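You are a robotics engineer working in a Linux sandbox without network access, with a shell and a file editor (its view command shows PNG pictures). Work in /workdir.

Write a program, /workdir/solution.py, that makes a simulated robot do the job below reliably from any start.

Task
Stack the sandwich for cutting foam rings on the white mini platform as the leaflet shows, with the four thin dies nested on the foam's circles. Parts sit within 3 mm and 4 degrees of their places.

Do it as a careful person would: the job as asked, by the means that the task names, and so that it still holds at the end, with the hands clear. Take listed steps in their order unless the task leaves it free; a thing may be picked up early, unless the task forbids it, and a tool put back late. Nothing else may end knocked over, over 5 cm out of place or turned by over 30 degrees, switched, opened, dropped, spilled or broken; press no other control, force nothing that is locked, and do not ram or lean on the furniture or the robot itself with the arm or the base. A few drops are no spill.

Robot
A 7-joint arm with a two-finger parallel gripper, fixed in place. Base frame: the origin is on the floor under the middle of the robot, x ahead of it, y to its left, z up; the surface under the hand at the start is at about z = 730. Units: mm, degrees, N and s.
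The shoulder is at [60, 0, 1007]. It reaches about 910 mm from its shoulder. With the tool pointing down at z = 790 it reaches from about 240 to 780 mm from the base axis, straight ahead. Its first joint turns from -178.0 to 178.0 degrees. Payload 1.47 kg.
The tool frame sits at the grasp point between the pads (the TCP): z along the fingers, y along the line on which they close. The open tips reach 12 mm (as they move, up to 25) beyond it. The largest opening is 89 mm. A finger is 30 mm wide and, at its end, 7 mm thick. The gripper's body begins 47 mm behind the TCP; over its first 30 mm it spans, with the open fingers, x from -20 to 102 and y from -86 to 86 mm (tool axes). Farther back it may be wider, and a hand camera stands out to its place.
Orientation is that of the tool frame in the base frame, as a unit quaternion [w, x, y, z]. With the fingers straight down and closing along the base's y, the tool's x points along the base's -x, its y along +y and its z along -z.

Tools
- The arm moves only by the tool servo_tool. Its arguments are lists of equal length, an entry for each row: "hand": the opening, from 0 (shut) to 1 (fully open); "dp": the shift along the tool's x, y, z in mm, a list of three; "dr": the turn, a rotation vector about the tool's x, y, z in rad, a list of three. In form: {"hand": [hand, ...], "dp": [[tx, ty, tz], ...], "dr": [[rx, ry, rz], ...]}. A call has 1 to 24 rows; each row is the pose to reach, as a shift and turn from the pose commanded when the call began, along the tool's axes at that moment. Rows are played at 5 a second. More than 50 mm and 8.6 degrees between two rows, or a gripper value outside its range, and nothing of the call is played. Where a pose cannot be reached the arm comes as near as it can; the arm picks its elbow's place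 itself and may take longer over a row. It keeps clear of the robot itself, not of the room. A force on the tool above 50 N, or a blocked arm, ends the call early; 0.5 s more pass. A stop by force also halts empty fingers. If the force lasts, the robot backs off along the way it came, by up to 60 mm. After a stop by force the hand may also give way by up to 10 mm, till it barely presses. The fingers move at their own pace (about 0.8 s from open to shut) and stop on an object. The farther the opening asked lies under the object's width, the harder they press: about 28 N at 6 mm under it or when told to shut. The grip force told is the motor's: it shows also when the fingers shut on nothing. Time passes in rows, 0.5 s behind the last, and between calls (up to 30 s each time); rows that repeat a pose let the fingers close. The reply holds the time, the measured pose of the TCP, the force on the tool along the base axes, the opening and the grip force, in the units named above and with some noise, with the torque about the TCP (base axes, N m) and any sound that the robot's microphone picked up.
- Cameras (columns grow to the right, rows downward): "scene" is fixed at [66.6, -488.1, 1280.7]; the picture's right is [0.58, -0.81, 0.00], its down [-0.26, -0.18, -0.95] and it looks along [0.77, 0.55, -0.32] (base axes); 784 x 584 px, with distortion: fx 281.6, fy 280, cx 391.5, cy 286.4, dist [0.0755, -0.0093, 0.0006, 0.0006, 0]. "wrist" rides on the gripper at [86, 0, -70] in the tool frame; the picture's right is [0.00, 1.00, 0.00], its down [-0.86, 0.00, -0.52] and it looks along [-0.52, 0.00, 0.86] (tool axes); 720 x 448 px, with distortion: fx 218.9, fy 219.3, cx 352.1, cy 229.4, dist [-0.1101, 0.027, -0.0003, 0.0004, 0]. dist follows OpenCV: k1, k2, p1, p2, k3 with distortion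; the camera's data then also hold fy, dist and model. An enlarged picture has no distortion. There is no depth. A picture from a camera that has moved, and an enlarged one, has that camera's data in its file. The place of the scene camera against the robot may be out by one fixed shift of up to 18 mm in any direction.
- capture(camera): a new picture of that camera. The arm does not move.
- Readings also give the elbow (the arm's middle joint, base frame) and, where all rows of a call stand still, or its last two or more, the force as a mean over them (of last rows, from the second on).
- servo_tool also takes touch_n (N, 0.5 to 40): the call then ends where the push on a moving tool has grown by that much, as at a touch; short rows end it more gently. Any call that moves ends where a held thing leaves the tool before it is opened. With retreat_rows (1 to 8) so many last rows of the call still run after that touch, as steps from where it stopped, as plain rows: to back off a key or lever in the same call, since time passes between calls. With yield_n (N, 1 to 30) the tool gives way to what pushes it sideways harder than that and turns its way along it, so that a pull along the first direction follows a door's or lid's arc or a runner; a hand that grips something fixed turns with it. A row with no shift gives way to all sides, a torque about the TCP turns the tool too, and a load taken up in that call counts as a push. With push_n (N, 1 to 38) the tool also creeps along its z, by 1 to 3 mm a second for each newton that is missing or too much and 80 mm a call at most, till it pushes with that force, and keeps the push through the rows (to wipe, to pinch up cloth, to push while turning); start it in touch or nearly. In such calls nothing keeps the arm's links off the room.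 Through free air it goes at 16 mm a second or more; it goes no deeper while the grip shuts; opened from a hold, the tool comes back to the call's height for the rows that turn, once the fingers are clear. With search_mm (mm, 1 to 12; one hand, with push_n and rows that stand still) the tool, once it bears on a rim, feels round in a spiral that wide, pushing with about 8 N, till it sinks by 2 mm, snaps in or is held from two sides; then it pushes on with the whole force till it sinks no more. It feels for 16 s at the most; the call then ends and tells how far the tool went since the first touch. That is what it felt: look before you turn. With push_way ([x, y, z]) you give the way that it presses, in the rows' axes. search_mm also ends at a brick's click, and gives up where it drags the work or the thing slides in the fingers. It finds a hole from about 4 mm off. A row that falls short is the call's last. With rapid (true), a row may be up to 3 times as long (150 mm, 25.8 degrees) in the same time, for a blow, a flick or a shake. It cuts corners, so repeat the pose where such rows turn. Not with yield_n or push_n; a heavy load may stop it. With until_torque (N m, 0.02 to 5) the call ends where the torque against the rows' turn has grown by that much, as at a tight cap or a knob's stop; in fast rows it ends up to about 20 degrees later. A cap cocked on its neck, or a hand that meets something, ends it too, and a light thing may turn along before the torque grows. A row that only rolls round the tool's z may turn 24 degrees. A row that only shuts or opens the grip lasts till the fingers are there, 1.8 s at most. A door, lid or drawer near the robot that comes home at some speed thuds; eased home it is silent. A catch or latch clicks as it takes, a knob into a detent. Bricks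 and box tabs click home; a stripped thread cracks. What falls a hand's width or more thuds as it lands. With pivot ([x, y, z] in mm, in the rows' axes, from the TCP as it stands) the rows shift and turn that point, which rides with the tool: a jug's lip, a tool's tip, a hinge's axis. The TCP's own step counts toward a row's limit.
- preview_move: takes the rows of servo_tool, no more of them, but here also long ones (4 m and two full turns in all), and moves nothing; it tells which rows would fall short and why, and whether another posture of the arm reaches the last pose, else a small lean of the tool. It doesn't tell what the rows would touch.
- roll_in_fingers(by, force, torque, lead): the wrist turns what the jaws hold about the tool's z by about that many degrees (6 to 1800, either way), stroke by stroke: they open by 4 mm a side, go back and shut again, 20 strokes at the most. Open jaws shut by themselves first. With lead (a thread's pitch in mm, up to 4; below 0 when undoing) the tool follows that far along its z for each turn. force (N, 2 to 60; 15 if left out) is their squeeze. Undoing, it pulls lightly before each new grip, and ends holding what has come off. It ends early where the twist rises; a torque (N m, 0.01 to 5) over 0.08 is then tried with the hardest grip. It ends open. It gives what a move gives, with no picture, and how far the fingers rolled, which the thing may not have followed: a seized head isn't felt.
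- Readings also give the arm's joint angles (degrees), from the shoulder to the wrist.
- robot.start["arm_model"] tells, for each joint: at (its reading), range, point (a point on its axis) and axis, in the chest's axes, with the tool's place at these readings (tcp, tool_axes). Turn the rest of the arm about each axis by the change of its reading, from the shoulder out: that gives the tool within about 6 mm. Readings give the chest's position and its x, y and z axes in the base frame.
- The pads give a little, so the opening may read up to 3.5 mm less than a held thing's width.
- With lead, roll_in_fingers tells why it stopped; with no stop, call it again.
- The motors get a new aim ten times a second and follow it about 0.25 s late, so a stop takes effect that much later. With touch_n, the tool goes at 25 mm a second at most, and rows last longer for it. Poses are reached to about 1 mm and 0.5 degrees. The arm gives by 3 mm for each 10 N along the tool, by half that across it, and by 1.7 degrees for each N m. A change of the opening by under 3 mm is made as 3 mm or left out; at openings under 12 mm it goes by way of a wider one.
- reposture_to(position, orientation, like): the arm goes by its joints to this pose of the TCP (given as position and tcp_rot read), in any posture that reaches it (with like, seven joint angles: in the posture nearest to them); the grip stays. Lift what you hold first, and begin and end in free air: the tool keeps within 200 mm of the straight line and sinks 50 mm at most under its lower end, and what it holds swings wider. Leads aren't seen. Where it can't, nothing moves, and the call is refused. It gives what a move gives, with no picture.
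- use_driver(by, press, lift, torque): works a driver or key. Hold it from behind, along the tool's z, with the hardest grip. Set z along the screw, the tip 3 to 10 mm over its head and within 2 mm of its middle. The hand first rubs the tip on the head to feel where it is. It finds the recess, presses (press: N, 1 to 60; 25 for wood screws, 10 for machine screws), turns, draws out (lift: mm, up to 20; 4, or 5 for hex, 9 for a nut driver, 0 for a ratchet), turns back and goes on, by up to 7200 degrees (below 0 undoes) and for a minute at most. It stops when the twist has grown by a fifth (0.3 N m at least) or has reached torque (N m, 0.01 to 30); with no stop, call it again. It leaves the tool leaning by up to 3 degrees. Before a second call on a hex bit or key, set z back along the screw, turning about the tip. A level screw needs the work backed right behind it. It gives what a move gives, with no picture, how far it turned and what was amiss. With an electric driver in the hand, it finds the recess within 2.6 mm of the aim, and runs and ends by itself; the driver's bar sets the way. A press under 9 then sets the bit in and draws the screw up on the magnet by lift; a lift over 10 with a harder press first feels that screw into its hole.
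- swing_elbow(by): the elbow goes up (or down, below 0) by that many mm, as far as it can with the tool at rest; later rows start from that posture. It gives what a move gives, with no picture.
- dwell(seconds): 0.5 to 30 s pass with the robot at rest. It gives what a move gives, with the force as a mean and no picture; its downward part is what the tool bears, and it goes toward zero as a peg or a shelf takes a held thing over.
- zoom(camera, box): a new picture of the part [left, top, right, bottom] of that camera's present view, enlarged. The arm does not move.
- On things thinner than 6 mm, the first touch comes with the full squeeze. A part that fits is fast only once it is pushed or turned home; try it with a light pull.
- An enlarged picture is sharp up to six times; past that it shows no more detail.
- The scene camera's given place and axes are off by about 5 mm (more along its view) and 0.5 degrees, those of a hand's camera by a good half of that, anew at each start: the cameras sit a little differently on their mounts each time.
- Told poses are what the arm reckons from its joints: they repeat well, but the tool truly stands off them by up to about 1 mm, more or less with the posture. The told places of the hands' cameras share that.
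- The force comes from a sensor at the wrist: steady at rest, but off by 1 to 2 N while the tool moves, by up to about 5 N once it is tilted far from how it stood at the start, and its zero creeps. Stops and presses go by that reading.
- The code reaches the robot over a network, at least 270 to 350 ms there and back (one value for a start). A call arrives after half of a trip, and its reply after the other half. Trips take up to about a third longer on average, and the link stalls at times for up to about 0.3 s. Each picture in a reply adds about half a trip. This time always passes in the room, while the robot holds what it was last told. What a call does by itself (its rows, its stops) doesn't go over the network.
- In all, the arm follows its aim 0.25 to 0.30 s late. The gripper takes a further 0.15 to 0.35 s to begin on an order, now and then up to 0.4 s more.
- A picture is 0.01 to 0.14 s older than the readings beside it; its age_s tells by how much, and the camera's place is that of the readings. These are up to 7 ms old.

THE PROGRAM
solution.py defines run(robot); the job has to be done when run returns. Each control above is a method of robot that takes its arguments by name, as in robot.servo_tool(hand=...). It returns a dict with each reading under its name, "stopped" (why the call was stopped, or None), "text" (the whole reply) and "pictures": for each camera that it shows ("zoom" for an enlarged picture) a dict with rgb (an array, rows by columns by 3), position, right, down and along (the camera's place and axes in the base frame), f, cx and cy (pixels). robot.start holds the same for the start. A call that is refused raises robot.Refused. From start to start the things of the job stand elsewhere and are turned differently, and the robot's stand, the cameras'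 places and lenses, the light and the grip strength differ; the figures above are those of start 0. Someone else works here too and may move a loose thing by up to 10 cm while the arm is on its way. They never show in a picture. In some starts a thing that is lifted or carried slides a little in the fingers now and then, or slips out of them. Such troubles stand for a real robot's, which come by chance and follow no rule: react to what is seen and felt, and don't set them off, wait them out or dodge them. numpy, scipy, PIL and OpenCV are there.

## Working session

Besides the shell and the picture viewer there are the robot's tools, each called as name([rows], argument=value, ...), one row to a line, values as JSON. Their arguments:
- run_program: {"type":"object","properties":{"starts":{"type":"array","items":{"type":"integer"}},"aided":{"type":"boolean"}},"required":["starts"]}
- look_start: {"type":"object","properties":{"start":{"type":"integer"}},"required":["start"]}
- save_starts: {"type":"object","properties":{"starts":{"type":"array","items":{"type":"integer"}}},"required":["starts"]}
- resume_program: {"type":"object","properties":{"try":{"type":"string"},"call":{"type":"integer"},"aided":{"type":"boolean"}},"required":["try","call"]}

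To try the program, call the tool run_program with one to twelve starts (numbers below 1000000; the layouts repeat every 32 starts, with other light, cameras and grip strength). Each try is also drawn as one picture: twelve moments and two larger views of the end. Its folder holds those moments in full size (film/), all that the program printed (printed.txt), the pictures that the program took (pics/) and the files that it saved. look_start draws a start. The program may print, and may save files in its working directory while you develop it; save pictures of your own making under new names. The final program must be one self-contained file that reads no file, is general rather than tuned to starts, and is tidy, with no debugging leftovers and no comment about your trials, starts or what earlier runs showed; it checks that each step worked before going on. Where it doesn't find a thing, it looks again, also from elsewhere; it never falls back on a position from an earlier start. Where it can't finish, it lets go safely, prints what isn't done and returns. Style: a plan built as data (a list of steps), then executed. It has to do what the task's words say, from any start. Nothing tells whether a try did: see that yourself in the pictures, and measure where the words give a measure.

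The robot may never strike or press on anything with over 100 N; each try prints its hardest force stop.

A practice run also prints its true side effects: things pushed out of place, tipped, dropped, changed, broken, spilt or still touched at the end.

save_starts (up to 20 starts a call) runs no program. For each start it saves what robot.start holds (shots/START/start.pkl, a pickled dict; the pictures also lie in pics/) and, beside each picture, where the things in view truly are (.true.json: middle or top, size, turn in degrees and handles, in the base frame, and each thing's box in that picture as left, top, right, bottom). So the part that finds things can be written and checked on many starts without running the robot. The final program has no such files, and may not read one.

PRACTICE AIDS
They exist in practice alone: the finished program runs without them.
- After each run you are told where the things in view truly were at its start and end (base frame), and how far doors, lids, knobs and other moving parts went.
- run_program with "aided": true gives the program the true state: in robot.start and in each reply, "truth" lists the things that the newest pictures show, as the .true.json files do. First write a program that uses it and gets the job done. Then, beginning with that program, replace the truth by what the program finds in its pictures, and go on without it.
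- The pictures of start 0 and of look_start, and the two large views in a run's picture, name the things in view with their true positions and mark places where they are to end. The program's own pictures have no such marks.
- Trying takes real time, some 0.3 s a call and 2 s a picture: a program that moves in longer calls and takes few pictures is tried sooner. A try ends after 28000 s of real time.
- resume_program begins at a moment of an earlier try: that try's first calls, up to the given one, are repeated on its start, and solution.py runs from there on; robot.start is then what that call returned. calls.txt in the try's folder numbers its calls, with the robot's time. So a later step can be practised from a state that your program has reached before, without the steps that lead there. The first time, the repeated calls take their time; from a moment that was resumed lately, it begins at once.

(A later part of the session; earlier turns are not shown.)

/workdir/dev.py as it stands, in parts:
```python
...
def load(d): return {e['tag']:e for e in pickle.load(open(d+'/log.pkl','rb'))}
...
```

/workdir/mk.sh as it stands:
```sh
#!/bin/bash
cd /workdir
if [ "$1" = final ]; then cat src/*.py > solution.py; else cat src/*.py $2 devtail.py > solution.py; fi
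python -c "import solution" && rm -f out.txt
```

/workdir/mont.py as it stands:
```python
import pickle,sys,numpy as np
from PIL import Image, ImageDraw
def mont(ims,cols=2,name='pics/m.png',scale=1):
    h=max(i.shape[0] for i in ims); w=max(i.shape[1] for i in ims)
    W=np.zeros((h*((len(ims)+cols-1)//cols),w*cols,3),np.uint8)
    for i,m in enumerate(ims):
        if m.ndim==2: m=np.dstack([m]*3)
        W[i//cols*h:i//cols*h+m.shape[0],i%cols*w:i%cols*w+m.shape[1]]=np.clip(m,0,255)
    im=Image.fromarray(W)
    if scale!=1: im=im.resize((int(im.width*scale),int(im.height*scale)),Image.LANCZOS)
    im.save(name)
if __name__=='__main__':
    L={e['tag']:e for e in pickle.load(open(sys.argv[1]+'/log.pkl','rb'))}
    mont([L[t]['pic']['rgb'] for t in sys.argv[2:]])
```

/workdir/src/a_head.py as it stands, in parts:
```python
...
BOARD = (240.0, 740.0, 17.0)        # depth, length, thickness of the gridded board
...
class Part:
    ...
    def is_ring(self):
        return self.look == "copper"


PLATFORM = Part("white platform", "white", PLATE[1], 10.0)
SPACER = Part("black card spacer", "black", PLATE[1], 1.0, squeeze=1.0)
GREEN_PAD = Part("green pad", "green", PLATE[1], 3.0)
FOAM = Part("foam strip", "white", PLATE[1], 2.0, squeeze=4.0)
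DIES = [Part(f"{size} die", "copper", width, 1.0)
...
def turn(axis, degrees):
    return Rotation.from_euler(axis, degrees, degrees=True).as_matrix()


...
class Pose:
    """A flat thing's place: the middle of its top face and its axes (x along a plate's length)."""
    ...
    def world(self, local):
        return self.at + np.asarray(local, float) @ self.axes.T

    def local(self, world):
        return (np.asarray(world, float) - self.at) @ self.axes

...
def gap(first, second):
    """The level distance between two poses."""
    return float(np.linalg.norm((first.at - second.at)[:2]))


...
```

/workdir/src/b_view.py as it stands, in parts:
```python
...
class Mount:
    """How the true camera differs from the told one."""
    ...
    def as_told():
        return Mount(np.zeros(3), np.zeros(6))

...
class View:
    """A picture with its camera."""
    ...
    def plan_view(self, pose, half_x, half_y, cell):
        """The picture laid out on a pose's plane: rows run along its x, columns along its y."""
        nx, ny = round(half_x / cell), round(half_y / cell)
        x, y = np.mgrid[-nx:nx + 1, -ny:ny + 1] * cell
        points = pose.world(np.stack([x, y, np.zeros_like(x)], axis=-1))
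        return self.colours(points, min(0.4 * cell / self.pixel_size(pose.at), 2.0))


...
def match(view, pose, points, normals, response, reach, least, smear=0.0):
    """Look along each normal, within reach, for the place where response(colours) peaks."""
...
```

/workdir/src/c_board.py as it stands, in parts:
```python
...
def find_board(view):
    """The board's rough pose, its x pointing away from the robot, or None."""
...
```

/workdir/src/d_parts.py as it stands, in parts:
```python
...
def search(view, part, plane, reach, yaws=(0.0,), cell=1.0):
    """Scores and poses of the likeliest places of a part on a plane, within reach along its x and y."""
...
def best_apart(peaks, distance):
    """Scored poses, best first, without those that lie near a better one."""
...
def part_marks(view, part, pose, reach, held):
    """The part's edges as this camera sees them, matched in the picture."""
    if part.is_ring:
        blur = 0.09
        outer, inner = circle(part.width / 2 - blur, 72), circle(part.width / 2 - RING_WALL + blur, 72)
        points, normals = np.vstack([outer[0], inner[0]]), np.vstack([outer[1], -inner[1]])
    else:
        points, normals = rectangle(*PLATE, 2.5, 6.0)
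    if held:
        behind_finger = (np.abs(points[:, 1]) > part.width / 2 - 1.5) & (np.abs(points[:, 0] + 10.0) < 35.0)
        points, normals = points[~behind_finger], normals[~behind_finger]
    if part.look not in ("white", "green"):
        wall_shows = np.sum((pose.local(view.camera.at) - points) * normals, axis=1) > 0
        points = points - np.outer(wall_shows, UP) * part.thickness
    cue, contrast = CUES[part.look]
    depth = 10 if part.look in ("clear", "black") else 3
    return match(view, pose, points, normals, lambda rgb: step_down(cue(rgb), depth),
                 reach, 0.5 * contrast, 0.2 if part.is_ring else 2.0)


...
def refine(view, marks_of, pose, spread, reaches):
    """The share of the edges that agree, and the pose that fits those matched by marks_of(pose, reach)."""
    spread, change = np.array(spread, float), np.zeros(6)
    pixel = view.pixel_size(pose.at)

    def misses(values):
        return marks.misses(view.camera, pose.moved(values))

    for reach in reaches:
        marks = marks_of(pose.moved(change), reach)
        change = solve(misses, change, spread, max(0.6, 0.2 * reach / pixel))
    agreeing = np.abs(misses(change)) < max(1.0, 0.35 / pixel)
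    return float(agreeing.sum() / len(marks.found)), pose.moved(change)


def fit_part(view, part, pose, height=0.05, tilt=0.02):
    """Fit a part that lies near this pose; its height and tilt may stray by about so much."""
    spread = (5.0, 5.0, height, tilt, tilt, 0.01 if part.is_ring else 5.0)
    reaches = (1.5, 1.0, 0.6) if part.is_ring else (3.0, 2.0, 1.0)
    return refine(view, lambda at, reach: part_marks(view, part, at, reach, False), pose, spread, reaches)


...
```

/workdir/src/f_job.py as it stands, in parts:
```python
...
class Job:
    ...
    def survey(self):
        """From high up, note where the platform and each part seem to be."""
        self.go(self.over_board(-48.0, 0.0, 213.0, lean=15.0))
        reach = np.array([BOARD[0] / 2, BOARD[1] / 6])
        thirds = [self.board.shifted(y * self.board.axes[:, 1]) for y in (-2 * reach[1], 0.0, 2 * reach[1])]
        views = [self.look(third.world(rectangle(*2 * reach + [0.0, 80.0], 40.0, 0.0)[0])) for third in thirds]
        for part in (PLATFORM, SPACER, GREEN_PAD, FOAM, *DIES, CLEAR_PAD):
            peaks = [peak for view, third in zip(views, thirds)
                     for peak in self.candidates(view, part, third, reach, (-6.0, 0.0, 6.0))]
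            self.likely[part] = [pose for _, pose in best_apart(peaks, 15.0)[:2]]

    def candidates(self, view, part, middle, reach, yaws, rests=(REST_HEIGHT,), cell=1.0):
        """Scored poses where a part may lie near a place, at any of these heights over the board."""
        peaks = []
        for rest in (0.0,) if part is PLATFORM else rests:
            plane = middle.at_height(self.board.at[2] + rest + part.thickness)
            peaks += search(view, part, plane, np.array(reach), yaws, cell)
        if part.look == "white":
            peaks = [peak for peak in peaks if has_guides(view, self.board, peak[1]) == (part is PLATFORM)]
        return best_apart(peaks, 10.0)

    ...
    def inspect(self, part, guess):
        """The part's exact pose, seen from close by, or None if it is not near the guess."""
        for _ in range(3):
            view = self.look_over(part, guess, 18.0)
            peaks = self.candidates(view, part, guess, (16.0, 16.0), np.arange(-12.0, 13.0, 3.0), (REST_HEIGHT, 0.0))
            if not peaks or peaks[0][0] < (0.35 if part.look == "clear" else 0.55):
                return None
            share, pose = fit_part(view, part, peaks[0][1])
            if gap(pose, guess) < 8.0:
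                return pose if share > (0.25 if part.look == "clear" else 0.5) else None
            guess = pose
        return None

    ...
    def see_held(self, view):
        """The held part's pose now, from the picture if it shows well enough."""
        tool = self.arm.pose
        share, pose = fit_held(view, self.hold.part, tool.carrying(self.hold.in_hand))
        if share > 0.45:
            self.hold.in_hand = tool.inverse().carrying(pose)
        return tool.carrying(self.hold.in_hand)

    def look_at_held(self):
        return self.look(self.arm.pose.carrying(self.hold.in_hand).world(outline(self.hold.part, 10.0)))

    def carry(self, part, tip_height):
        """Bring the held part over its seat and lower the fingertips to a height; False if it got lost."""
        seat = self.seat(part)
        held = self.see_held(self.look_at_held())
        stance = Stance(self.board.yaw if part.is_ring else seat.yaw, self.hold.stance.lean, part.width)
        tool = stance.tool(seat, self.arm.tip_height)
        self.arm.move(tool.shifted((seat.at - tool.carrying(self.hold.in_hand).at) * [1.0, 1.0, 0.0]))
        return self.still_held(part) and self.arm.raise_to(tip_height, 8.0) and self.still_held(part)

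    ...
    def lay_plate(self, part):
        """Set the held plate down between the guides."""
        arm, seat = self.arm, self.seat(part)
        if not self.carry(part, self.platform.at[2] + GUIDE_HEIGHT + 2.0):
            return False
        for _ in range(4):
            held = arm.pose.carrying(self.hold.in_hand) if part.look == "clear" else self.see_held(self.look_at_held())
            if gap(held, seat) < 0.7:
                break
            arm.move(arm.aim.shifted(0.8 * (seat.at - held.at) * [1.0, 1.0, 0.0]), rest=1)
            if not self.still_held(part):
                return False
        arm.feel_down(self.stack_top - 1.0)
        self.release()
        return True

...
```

View /workdir/pics/m.png

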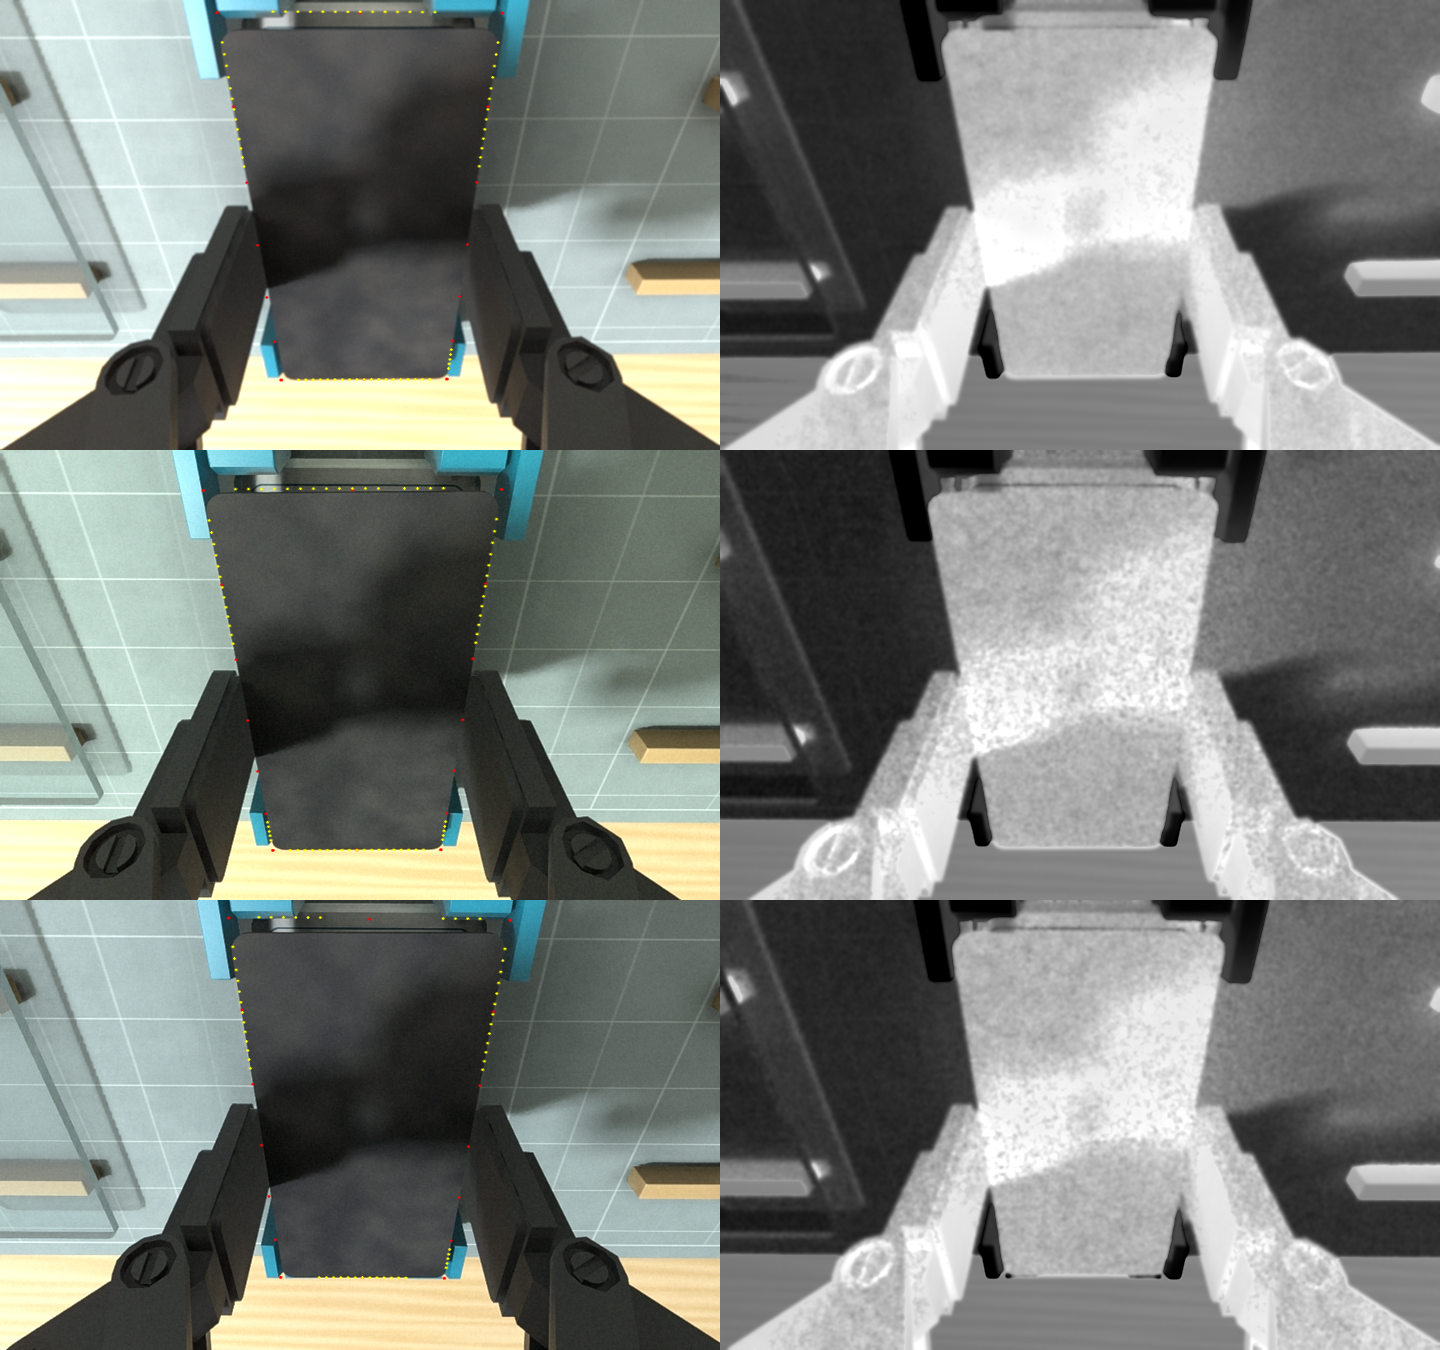

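```bash
cd /workdir && python - <<'EOF'
s=open('src/a_head.py').read()
s=s.replace('''        return self.look == "copper"
''','''        return self.look == "copper"

    @property
    def is_faint(self):
        """Its edges show well against the mat only."""
        return self.look in ("black", "clear")
''')
open('src/a_head.py','w').write(s)
s=open('src/d_parts.py').read()
s=s.replace('depth = 10 if part.look in ("clear", "black") else 3','depth = 10 if part.is_faint else 3')
s=s.replace("max(1.0, 0.35 / pixel)","max(1.0, 0.7 * reaches[-1] / pixel)")
s=s.replace("height=0.05, tilt=0.02","height=0.1, tilt=0.02")
open('src/d_parts.py','w').write(s)
s=open('src/f_job.py').read()
s=s.replace('if part.look == "clear" else self.see_held(self.look_at_held())','if part.is_faint else self.see_held(self.look_at_held())')
s=s.replace('''(0.35 if part.look == "clear" else 0.55)''','''(0.45 if part.look == "clear" else 0.6)''')
s=s.replace('''(0.25 if part.look == "clear" else 0.5)''','''(0.35 if part.look == "clear" else 0.55)''')
s=s.replace('''        if part.look == "white":
            peaks =''','''        peaks = [peak for peak in peaks if np.all(np.abs(self.board.local(peak[1].at)[:2]) < np.array(BOARD[:2]) / 2)]
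        if part.look == "white":
            peaks =''')
s=s.replace("        held = self.see_held(self.look_at_held())\n        stance","        self.see_held(self.look_at_held())\n        stance")
open('src/f_job.py','w').write(s)
EOF
./mk.sh
```

```text
(no output)
```

run_program(starts=[14,15,16,17,18,19], aided=true)

```text
start 14: the program ran to its end; ended at 299 s after 166 calls; force stops 0; side effects: none; picture: runs/014_start14/film.png
truly, at the start (base frame, mm): black card spacer middle [592.0, -270.0, 756.0], turned -90.0 degrees; green mini pad middle [592.0, 80.0, 757.0], turned -90.0 degrees; marked foam strip middle [592.0, -370.0, 757.0], turned -90.0 degrees; tiny copper circle die middle [630.0, -460.0, 757.0], turned -90.0 degrees; small copper circle die middle [555.0, 170.0, 757.0], turned -90.0 degrees; medium copper circle die middle [555.0, -460.0, 757.0], turned -90.0 degrees; large copper circle die middle [630.0, 170.0, 757.0], turned -90.0 degrees; clear mini pad middle [592.0, -20.0, 757.0], turned -90.0 degrees; white mini platform middle [592.0, -145.0, 752.0], turned -90.0 degrees; thin die board middle [620.0, -145.0, 750.0], turned -90.0 degrees; die sandwich leaflet middle [878.0, -184.0, 863.0], turned -90.0 degrees
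truly, at the end (base frame, mm): black card spacer middle [593.0, -145.0, 757.0], turned -90.0 degrees; green mini pad middle [592.0, -144.0, 759.0], turned -90.0 degrees; marked foam strip middle [592.0, -145.0, 762.0], turned -90.0 degrees; tiny copper circle die middle [592.0, -144.0, 763.0], turned -90.0 degrees; small copper circle die middle [593.0, -145.0, 763.0], turned -90.0 degrees; medium copper circle die middle [592.0, -144.0, 763.0], turned -90.0 degrees; large copper circle die middle [593.0, -144.0, 763.0], turned -90.0 degrees; clear mini pad middle [593.0, -145.0, 765.0], turned -90.0 degrees; white mini platform middle [592.0, -145.0, 752.0], turned -90.0 degrees; thin die board middle [620.0, -145.0, 750.0], turned -90.0 degrees; die sandwich leaflet middle [878.0, -184.0, 863.0], turned -90.0 degrees
The sandwich is stacked.

start 15: the program ran to its end; ended at 292 s after 164 calls; force stops 0; side effects: none; picture: runs/014_start15/film.png
truly, at the start (base frame, mm): black card spacer middle [592.0, -220.0, 756.0], turned -90.0 degrees; green mini pad middle [592.0, 130.0, 757.0], turned -90.0 degrees; marked foam strip middle [592.0, -320.0, 757.0], turned -90.0 degrees; tiny copper circle die middle [630.0, -410.0, 757.0], turned -90.0 degrees; small copper circle die middle [555.0, 220.0, 757.0], turned -90.0 degrees; medium copper circle die middle [555.0, -410.0, 757.0], turned -90.0 degrees; large copper circle die middle [630.0, 220.0, 757.0], turned -90.0 degrees; clear mini pad middle [592.0, 30.0, 757.0], turned -90.0 degrees; white mini platform middle [592.0, -95.0, 752.0], turned -90.0 degrees; thin die board middle [620.0, -95.0, 750.0], turned -90.0 degrees; die sandwich leaflet middle [885.0, -90.0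, 863.0], turned -92.0 degrees
truly, at the end (base frame, mm): black card spacer middle [593.0, -95.0, 757.0], turned -90.0 degrees; green mini pad middle [592.0, -95.0, 759.0], turned -90.0 degrees; marked foam strip middle [592.0, -95.0, 762.0], turned -90.0 degrees; tiny copper circle die middle [592.0, -95.0, 763.0], turned -90.0 degrees; small copper circle die middle [592.0, -95.0, 763.0], turned -90.0 degrees; medium copper circle die middle [591.0, -94.0, 763.0], turned -90.0 degrees; large copper circle die middle [591.0, -95.0, 763.0], turned -90.0 degrees; clear mini pad middle [592.0, -95.0, 765.0], turned -90.0 degrees; white mini platform middle [592.0, -95.0, 752.0], turned -90.0 degrees; thin die board middle [620.0, -95.0, 750.0], turned -90.0 degrees; die sandwich leaflet middle [885.0, -90.0, 863.0], turned -92.0 degrees
The sandwich is stacked.

start 16: the program ran to its end; ended at 299 s after 174 calls; force stops 0; side effects: none; picture: runs/014_start16/film.png
truly, at the start (base frame, mm): black card spacer middle [592.0, -220.0, 756.0], turned -90.0 degrees; green mini pad middle [592.0, 130.0, 757.0], turned -90.0 degrees; marked foam strip middle [592.0, -320.0, 757.0], turned -90.0 degrees; small copper circle die middle [555.0, 220.0, 757.0], turned -90.0 degrees; medium copper circle die middle [555.0, -410.0, 757.0], turned -90.0 degrees; large copper circle die middle [630.0, 220.0, 757.0], turned -90.0 degrees; clear mini pad middle [592.0, 30.0, 757.0], turned -90.0 degrees; white mini platform middle [592.0, -95.0, 752.0], turned -90.0 degrees
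truly, at the end (base frame, mm): black card spacer middle [593.0, -95.0, 757.0], turned -90.0 degrees; green mini pad middle [592.0, -95.0, 759.0], turned -90.0 degrees; marked foam strip middle [592.0, -95.0, 762.0], turned -90.0 degrees; tiny copper circle die middle [593.0, -94.0, 763.0], turned -90.0 degrees; small copper circle die middle [592.0, -94.0, 763.0], turned -90.0 degrees; medium copper circle die middle [592.0, -94.0, 763.0], turned -90.0 degrees; large copper circle die middle [591.0, -95.0, 763.0], turned -90.0 degrees; clear mini pad middle [592.0, -95.0, 765.0], turned -90.0 degrees; white mini platform middle [592.0, -95.0, 752.0], turned -90.0 degrees; thin die board middle [620.0, -95.0, 750.0], turned -90.0 degrees; die sandwich leaflet middle [891.0, -39.0, 863.0], turned -84.0 degrees
The sandwich is stacked.

start 17: the program ran to its end; ended at 309 s after 172 calls; force stops 0; side effects: none; picture: runs/014_start17/film.png
truly, at the start (base frame, mm): black card spacer middle [574.0, 334.0, 756.0], turned -45.0 degrees; green mini pad middle [327.0, 581.0, 757.0], turned -45.0 degrees; marked foam strip middle [645.0, 263.0, 757.0], turned -45.0 degrees; tiny copper circle die middle [735.0, 226.0, 757.0], turned -45.0 degrees; small copper circle die middle [237.0, 619.0, 757.0], turned -45.0 degrees; medium copper circle die middle [682.0, 173.0, 757.0], turned -45.0 degrees; large copper circle die middle [290.0, 672.0, 757.0], turned -45.0 degrees; clear mini pad middle [397.0, 511.0, 757.0], turned -45.0 degrees; white mini platform middle [486.0, 422.0, 752.0], turned -45.0 degrees
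truly, at the end (base frame, mm): black card spacer middle [486.0, 422.0, 757.0], turned -45.0 degrees; green mini pad middle [486.0, 422.0, 759.0], turned -45.0 degrees; marked foam strip middle [486.0, 422.0, 762.0], turned -45.0 degrees; tiny copper circle die middle [486.0, 422.0, 763.0], turned -45.0 degrees; small copper circle die middle [486.0, 423.0, 763.0], turned -45.0 degrees; medium copper circle die middle [486.0, 422.0, 763.0], turned -45.0 degrees; large copper circle die middle [486.0, 422.0, 763.0], turned -45.0 degrees; clear mini pad middle [486.0, 422.0, 765.0], turned -45.0 degrees; white mini platform middle [486.0, 422.0, 752.0], turned -45.0 degrees; thin die board middle [506.0, 442.0, 750.0], turned -45.0 degrees; die sandwich leaflet middle [743.0, 575.0, 863.0], turned -49.0 degrees
The sandwich is stacked.

start 18: the program ran to its end; ended at 322 s after 175 calls; force stops 0; side effects: none; picture: runs/014_start18/film.png
truly, at the start (base frame, mm): black card spacer middle [592.0, -170.0, 756.0], turned -90.0 degrees; green mini pad middle [592.0, 180.0, 757.0], turned -90.0 degrees; marked foam strip middle [592.0, -270.0, 757.0], turned -90.0 degrees; tiny copper circle die middle [630.0, -360.0, 757.0], turned -90.0 degrees; small copper circle die middle [555.0, 270.0, 757.0], turned -90.0 degrees; medium copper circle die middle [555.0, -360.0, 757.0], turned -90.0 degrees; large copper circle die middle [630.0, 270.0, 757.0], turned -90.0 degrees; clear mini pad middle [592.0, 80.0, 757.0], turned -90.0 degrees; white mini platform middle [592.0, -45.0, 752.0], turned -90.0 degrees; thin die board middle [620.0, -45.0, 750.0], turned -90.0 degrees
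truly, at the end (base frame, mm): black card spacer middle [593.0, -45.0, 757.0], turned -90.0 degrees; green mini pad middle [592.0, -45.0, 759.0], turned -90.0 degrees; marked foam strip middle [592.0, -45.0, 762.0], turned -90.0 degrees; tiny copper circle die middle [592.0, -44.0, 763.0], turned -90.0 degrees; small copper circle die middle [592.0, -44.0, 763.0], turned -90.0 degrees; medium copper circle die middle [592.0, -44.0, 763.0], turned -90.0 degrees; large copper circle die middle [592.0, -44.0, 763.0], turned -90.0 degrees; clear mini pad middle [592.0, -45.0, 765.0], turned -90.0 degrees; white mini platform middle [592.0, -45.0, 752.0], turned -90.0 degrees; thin die board middle [620.0, -45.0, 750.0], turned -90.0 degrees; die sandwich leaflet middle [904.0, -47.0, 863.0], turned -86.0 degrees
The sandwich is stacked.

start 19: the program ran to its end; ended at 307 s after 168 calls; force stops 0; side effects: none; picture: runs/014_start19/film.png
truly, at the start (base frame, mm): black card spacer middle [610.0, 298.0, 756.0], turned -45.0 degrees; green mini pad middle [362.0, 546.0, 757.0], turned -45.0 degrees; marked foam strip middle [680.0, 228.0, 757.0], turned -45.0 degrees; small copper circle die middle [272.0, 583.0, 757.0], turned -45.0 degrees; large copper circle die middle [325.0, 636.0, 757.0], turned -45.0 degrees; clear mini pad middle [433.0, 475.0, 757.0], turned -45.0 degrees; white mini platform middle [521.0, 387.0, 752.0], turned -45.0 degrees; thin die board middle [541.0, 407.0, 750.0], turned -45.0 degrees; yellow t-shirt middle [190.0, 778.0, 758.0], its own corners (two of the hem, then the upper outer ends) [[248.0, 810.0, 732.0], [166.0, 852.0, 732.0], [125.0, 849.0, 731.0], [280.0, 751.0, 731.0]], the middle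 of its top edge [105.0, 723.0, 732.0], 21% lying open
truly, at the end (base frame, mm): black card spacer middle [521.0, 387.0, 757.0], turned -45.0 degrees; green mini pad middle [522.0, 387.0, 759.0], turned -45.0 degrees; marked foam strip middle [522.0, 387.0, 762.0], turned -45.0 degrees; tiny copper circle die middle [521.0, 386.0, 763.0], turned -45.0 degrees; small copper circle die middle [521.0, 387.0, 763.0], turned -45.0 degrees; medium copper circle die middle [521.0, 387.0, 763.0], turned -45.0 degrees; large copper circle die middle [522.0, 387.0, 763.0], turned -45.0 degrees; clear mini pad middle [521.0, 387.0, 765.0], turned -45.0 degrees; white mini platform middle [521.0, 387.0, 752.0], turned -45.0 degrees; thin die board middle [541.0, 407.0, 750.0], turned -45.0 degrees; die sandwich leaflet middle [692.0, 625.0, 863.0], turned -42.0 degrees
The sandwich is stacked.
```

```bash
cd /workdir && ls runs/014_start19 && cat > stats.py <<'EOF'
import sys,re,glob,collections,numpy as np
Q=collections.defaultdict(list)
for d in sorted(sum([glob.glob(f'runs/{a}_*') for a in sys.argv[1:]],[])):
    t=open(d+'/out.txt').read().splitlines()
    n=lambda w:sum(l.strip().startswith(w) for l in t)
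    ev=[l.strip()[:110] for l in t if '!!' in l or re.search(r'(sits|pick|plate|die) -> \[?False',l)]
    print(d[5:],'picks',n('> pick'),'inspects',n('> inspect'),'held',n('fit_held'),t[-1],*ev[:6],sep=' ')
    ctx=''
    for l in t:
        s=l.strip()
        if s.startswith('>'): ctx=s.split()[1]
        m=re.match(r'(fit_\w+|candidates)\s+#\d+ (\w*).*-> \[\[?(\d\.\d+)',s)
        if m: Q[(m[1],ctx,m[2])].append((float(m[3]),d[-6:]))
        m=re.match(r'set_jaws\s+(57|54).00.* f=(\S+)',s)
        if m: Q[('force','',m[1])].append((float(m[2]),d[-6:]))
print('; '.join(f"{k[0][4:8]}.{k[1][:7]}.{k[2]} {min(v)[0]}@{min(v)[1].split('t')[-1]}/{np.median([x[0] for x in v]):.2f}" for k,v in sorted(Q.items())))
EOF
python stats.py 014; python - <<'EOF'
import pickle,json,numpy as np,cv2
from mont import mont
ims=[]
for s in range(32):
    d=pickle.load(open(f'shots/{s}/start.pkl','rb')); rgb=d['pictures']['scene']['rgb']
    import glob
    T=json.load(open(glob.glob(f'shots/{s}/pics/*scene.true.json')[0])); T=T if isinstance(T,list) else T.get('things',T)
    b=[t for t in T if 'leaflet' in t['name']]
    if not b: continue
    l,t,r,bo=[int(x) for x in b[0]['box']]
    ims.append(cv2.resize(rgb[max(t,0):bo,max(l,0):r],(240,200),interpolation=cv2.INTER_CUBIC))
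mont(ims,6); print(len(ims))
EOF
```

```text
calls.txt
film
film.png
log2.pkl
out.txt
pics
printed.txt
solution.py
014_start14 picks 8 inspects 9 held 20 clock 298.7
014_start15 picks 8 inspects 9 held 20 clock 291.7
014_start16 picks 8 inspects 10 held 24 clock 299.0
014_start17 picks 8 inspects 9 held 24 clock 309.1
014_start18 picks 8 inspects 10 held 23 clock 321.5
014_start19 picks 8 inspects 9 held 22 clock 306.8
idat..black 0.29@16/0.80; idat..clear 0.23@19/0.41; idat..foam 0.25@17/0.44; idat..green 0.42@16/0.98; idat..large 0.96@16/0.99; idat..medium 0.99@14/0.99; idat..small 0.68@16/0.83; idat..tiny 0.1@14/1.00; idat..white 0.99@14/0.99; idat.inspect.black 0.86@14/0.86; idat.inspect.clear 0.11@18/0.56; idat.inspect.foam 1.0@14/1.00; idat.inspect.green 0.97@17/0.98; idat.inspect.large 1.0@14/1.00; idat.inspect.medium 1.0@14/1.00; idat.inspect.small 1.0@14/1.00; idat.inspect.tiny 1.0@14/1.00; idat.inspect.white 0.97@17/0.98; held.lay_pla.black 1.0@14/1.00; held.lay_pla.clear 0.85@18/0.91; held.lay_pla.foam 0.91@15/1.00; held.lay_pla.green 0.86@18/0.97; held.nest_di.large 0.8@15/0.91; held.nest_di.medium 0.78@15/0.92; held.nest_di.small 0.83@15/0.90; held.nest_di.tiny 0.96@15/1.00; part.die_sit.large 0.99@18/1.00; part.die_sit.medium 1.0@14/1.00; part.die_sit.small 1.0@14/1.00; part.die_sit.tiny 1.0@14/1.00; part.inspect.black 0.98@18/1.00; part.inspect.clear 0.5@16/0.58; part.inspect.foam 1.0@14/1.00; part.inspect.green 1.0@14/1.00; part.inspect.large 1.0@14/1.00; part.inspect.medium 1.0@14/1.00; part.inspect.small 1.0@14/1.00; part.inspect.tiny 1.0@14/1.00; part.inspect.white 0.94@15/0.94; part.plate_s.black 0.95@14/0.95; part.plate_s.foam 0.91@15/0.95; part.plate_s.green 0.92@15/0.97; prin.die_sit. 0.98@18/1.00; prin.nest_di. 0.47@14/0.60; prin.plate_s. 1.0@14/1.00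; e..54 7.9@18/11.25; e..57 1.5@14/2.10
5
```

View /workdir/pics/m.png

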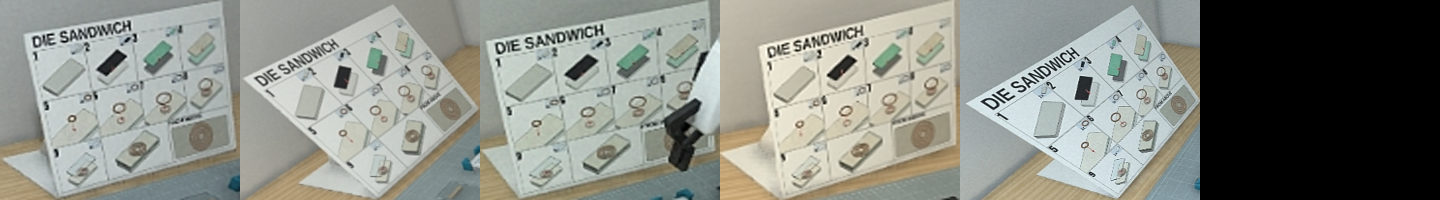

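```bash
cd /workdir && grep -A8 "> add  clear" runs/014_start1[68]/out.txt | cut -c1-200 | cut -d- -f2- | head -24; grep -h "^candidates.*clear" runs/014_start1[68]/out.txt | cut -c1-200; python - <<'EOF'
from dev import *
ims=[]
for s in range(32):
    d=pickle.load(open(f'shots/{s}/start.pkl','rb'))
    B=find_board(View(d['pictures']['wrist'],Mount.as_told()))
    v=View(d['pictures']['scene'],Mount.as_told())
    R=B.axes@turn('y',-70)
    im=np.nan_to_num(v.plan_view(Pose(B.world([270,0,115]),R),150,260,2.2))[::-1,::-1]
    ims.append(im)
mont(ims,6)
EOF
```

```text
runs/014_start16/out.txt:> add  clear
  > inspect  clear <8.8 -115.5 z759.5 y-5.9 t0.0>
    candidates  #155 clear -> [[0.15 <23.8 -132.5 z750.5 y0.1 t0.0>] [0.11 <12.8 -132.5 z750.5 y0.1 t0.0>]]
  > inspect  clear <0.6 122.1 z759.5 y0.1 t0.0>
    candidates  #157 clear -> [[0.55 <-0.4 125.1 z759.5 y0.1 t0.0>] [0.22 <-1.4 140.0 z759.5 y3.1 t0.0>] [0.19 <1.0 113.1 z759.5 y9.1 t0.0>]]
    fit_part #157 clear <-0.4 125.1 z759.5 y0.1 t0.0> -> [0.50 <-0.5 125.0 z759.4 y0.1 t0.0>] TRUE<-0.1 124.8 z759.0 y0.0 t0.0>t0
  inspect -> <-0.5 125.0 z759.4 y0.1 t0.0>
  > pick  clear <-0.5 125.0 z759.4 y0.1 t0.0>
    feel_down  742.49 -> 747.13
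-
runs/014_start18/out.txt:> add  clear
  > inspect  clear <6.9 -112.9 z759.2 y-0.0 t0.0>
    candidates  #153 clear -> [[0.11 <6.1 -115.0 z759.2 y6.0 t0.0>]]
  > inspect  clear <1.0 122.8 z759.2 y-0.0 t0.0>
    candidates  #155 clear -> [[0.53 <0.0 124.8 z759.2 y-0.0 t0.0>] [0.23 <-1.0 111.8 z759.2 y-0.0 t0.0>] [0.16 <-7.8 139.9 z750.2 y6.0 t0.0>]]
    fit_part #155 clear <0.0 124.8 z759.2 y-0.0 t0.0> -> [0.61 <-1.2 124.9 z759.0 y-0.1 t0.0>] TRUE<-0.3 125.5 z759.0 y0.1 t0.0>t0
  inspect -> <-1.2 124.9 z759.0 y-0.1 t0.0>
  > pick  clear <-1.2 124.9 z759.0 y-0.1 t0.0>
    feel_down  742.21 -> 747.62
candidates  #13 clear -> [[0.27 <579.0 -311.4 z759.5 y0.0 t0.0>] [0.27 <652.0 -225.3 z759.5 y6.0 t0.0>] [0.27 <579.0 -275.4 z759.5 y0.0 t0.0>]]
candidates  #14 clear -> [[0.43 <600.7 -210.3 z759.5 y-6.0 t0.0>] [0.39 <592.7 27.3 z759.5 y0.0 t0.0>] [0.37 <585.7 -209.8 z759.5 y-6.0 t0.0>]]
candidates  #15 clear -> [[0.37 <591.7 28.0 z759.5 y0.0 t0.0>] [0.33 <578.6 161.9 z759.5 y0.0 t0.0>] [0.32 <578.6 182.9 z759.5 y0.0 t0.0>]]
candidates  #13 clear -> [[0.29 <651.8 -182.2 z759.2 y-0.1 t0.0>] [0.28 <592.8 -182.1 z759.2 y-0.1 t0.0>] [0.27 <597.6 -260.1 z759.2 y-0.1 t0.0>]]
candidates  #14 clear -> [[0.44 <598.8 -158.4 z759.2 y-0.1 t0.0>] [0.39 <592.3 76.6 z759.2 y-0.1 t0.0>] [0.38 <585.6 -160.5 z759.2 y-6.1 t0.0>]]
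candidates  #15 clear -> [[0.41 <593.3 77.2 z759.2 y-0.1 t0.0>] [0.29 <627.6 185.2 z759.2 y-0.1 t0.0>] [0.28 <579.7 234.3 z759.2 y-0.1 t0.0>]]
```

View /workdir/pics/m.png

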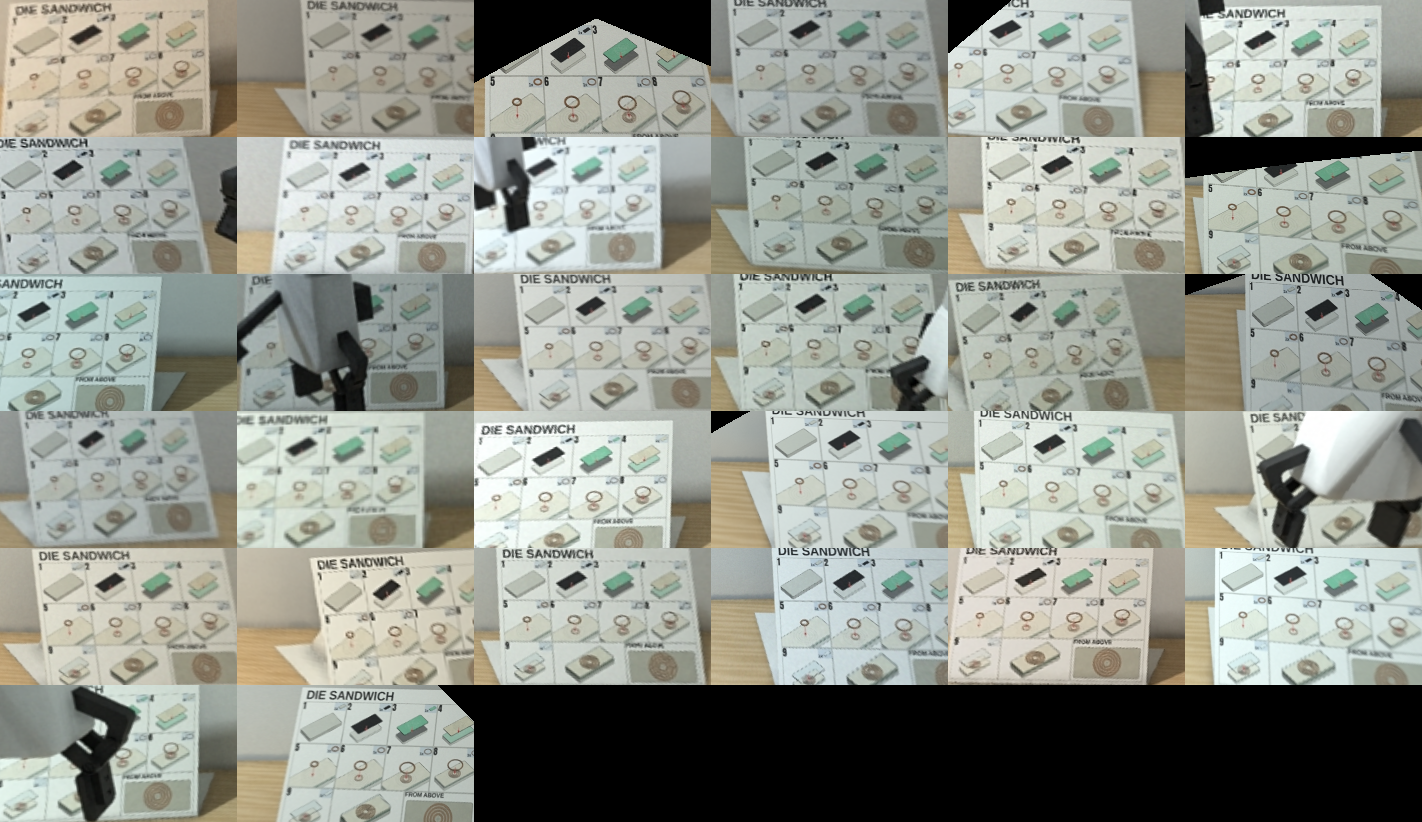

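```bash
cd /workdir && python - <<'EOF'
s=open('src/f_job.py').read()
s=s.replace('''            self.likely[part] = [pose for _, pose in best_apart(peaks, 15.0)[:2]]
''','''            taken = [poses[0] for poses in self.likely.values() if poses]
            self.likely[part] = [pose for _, pose in best_apart(peaks, 15.0)
                                 if all(gap(pose, other) > 40.0 for other in taken)][:2]
''')
s=s.replace('(0.45 if part.look == "clear" else 0.6)','(0.4 if part.look == "clear" else 0.6)')
open('src/f_job.py','w').write(s)
EOF
./mk.sh
```

```text
(no output)
```

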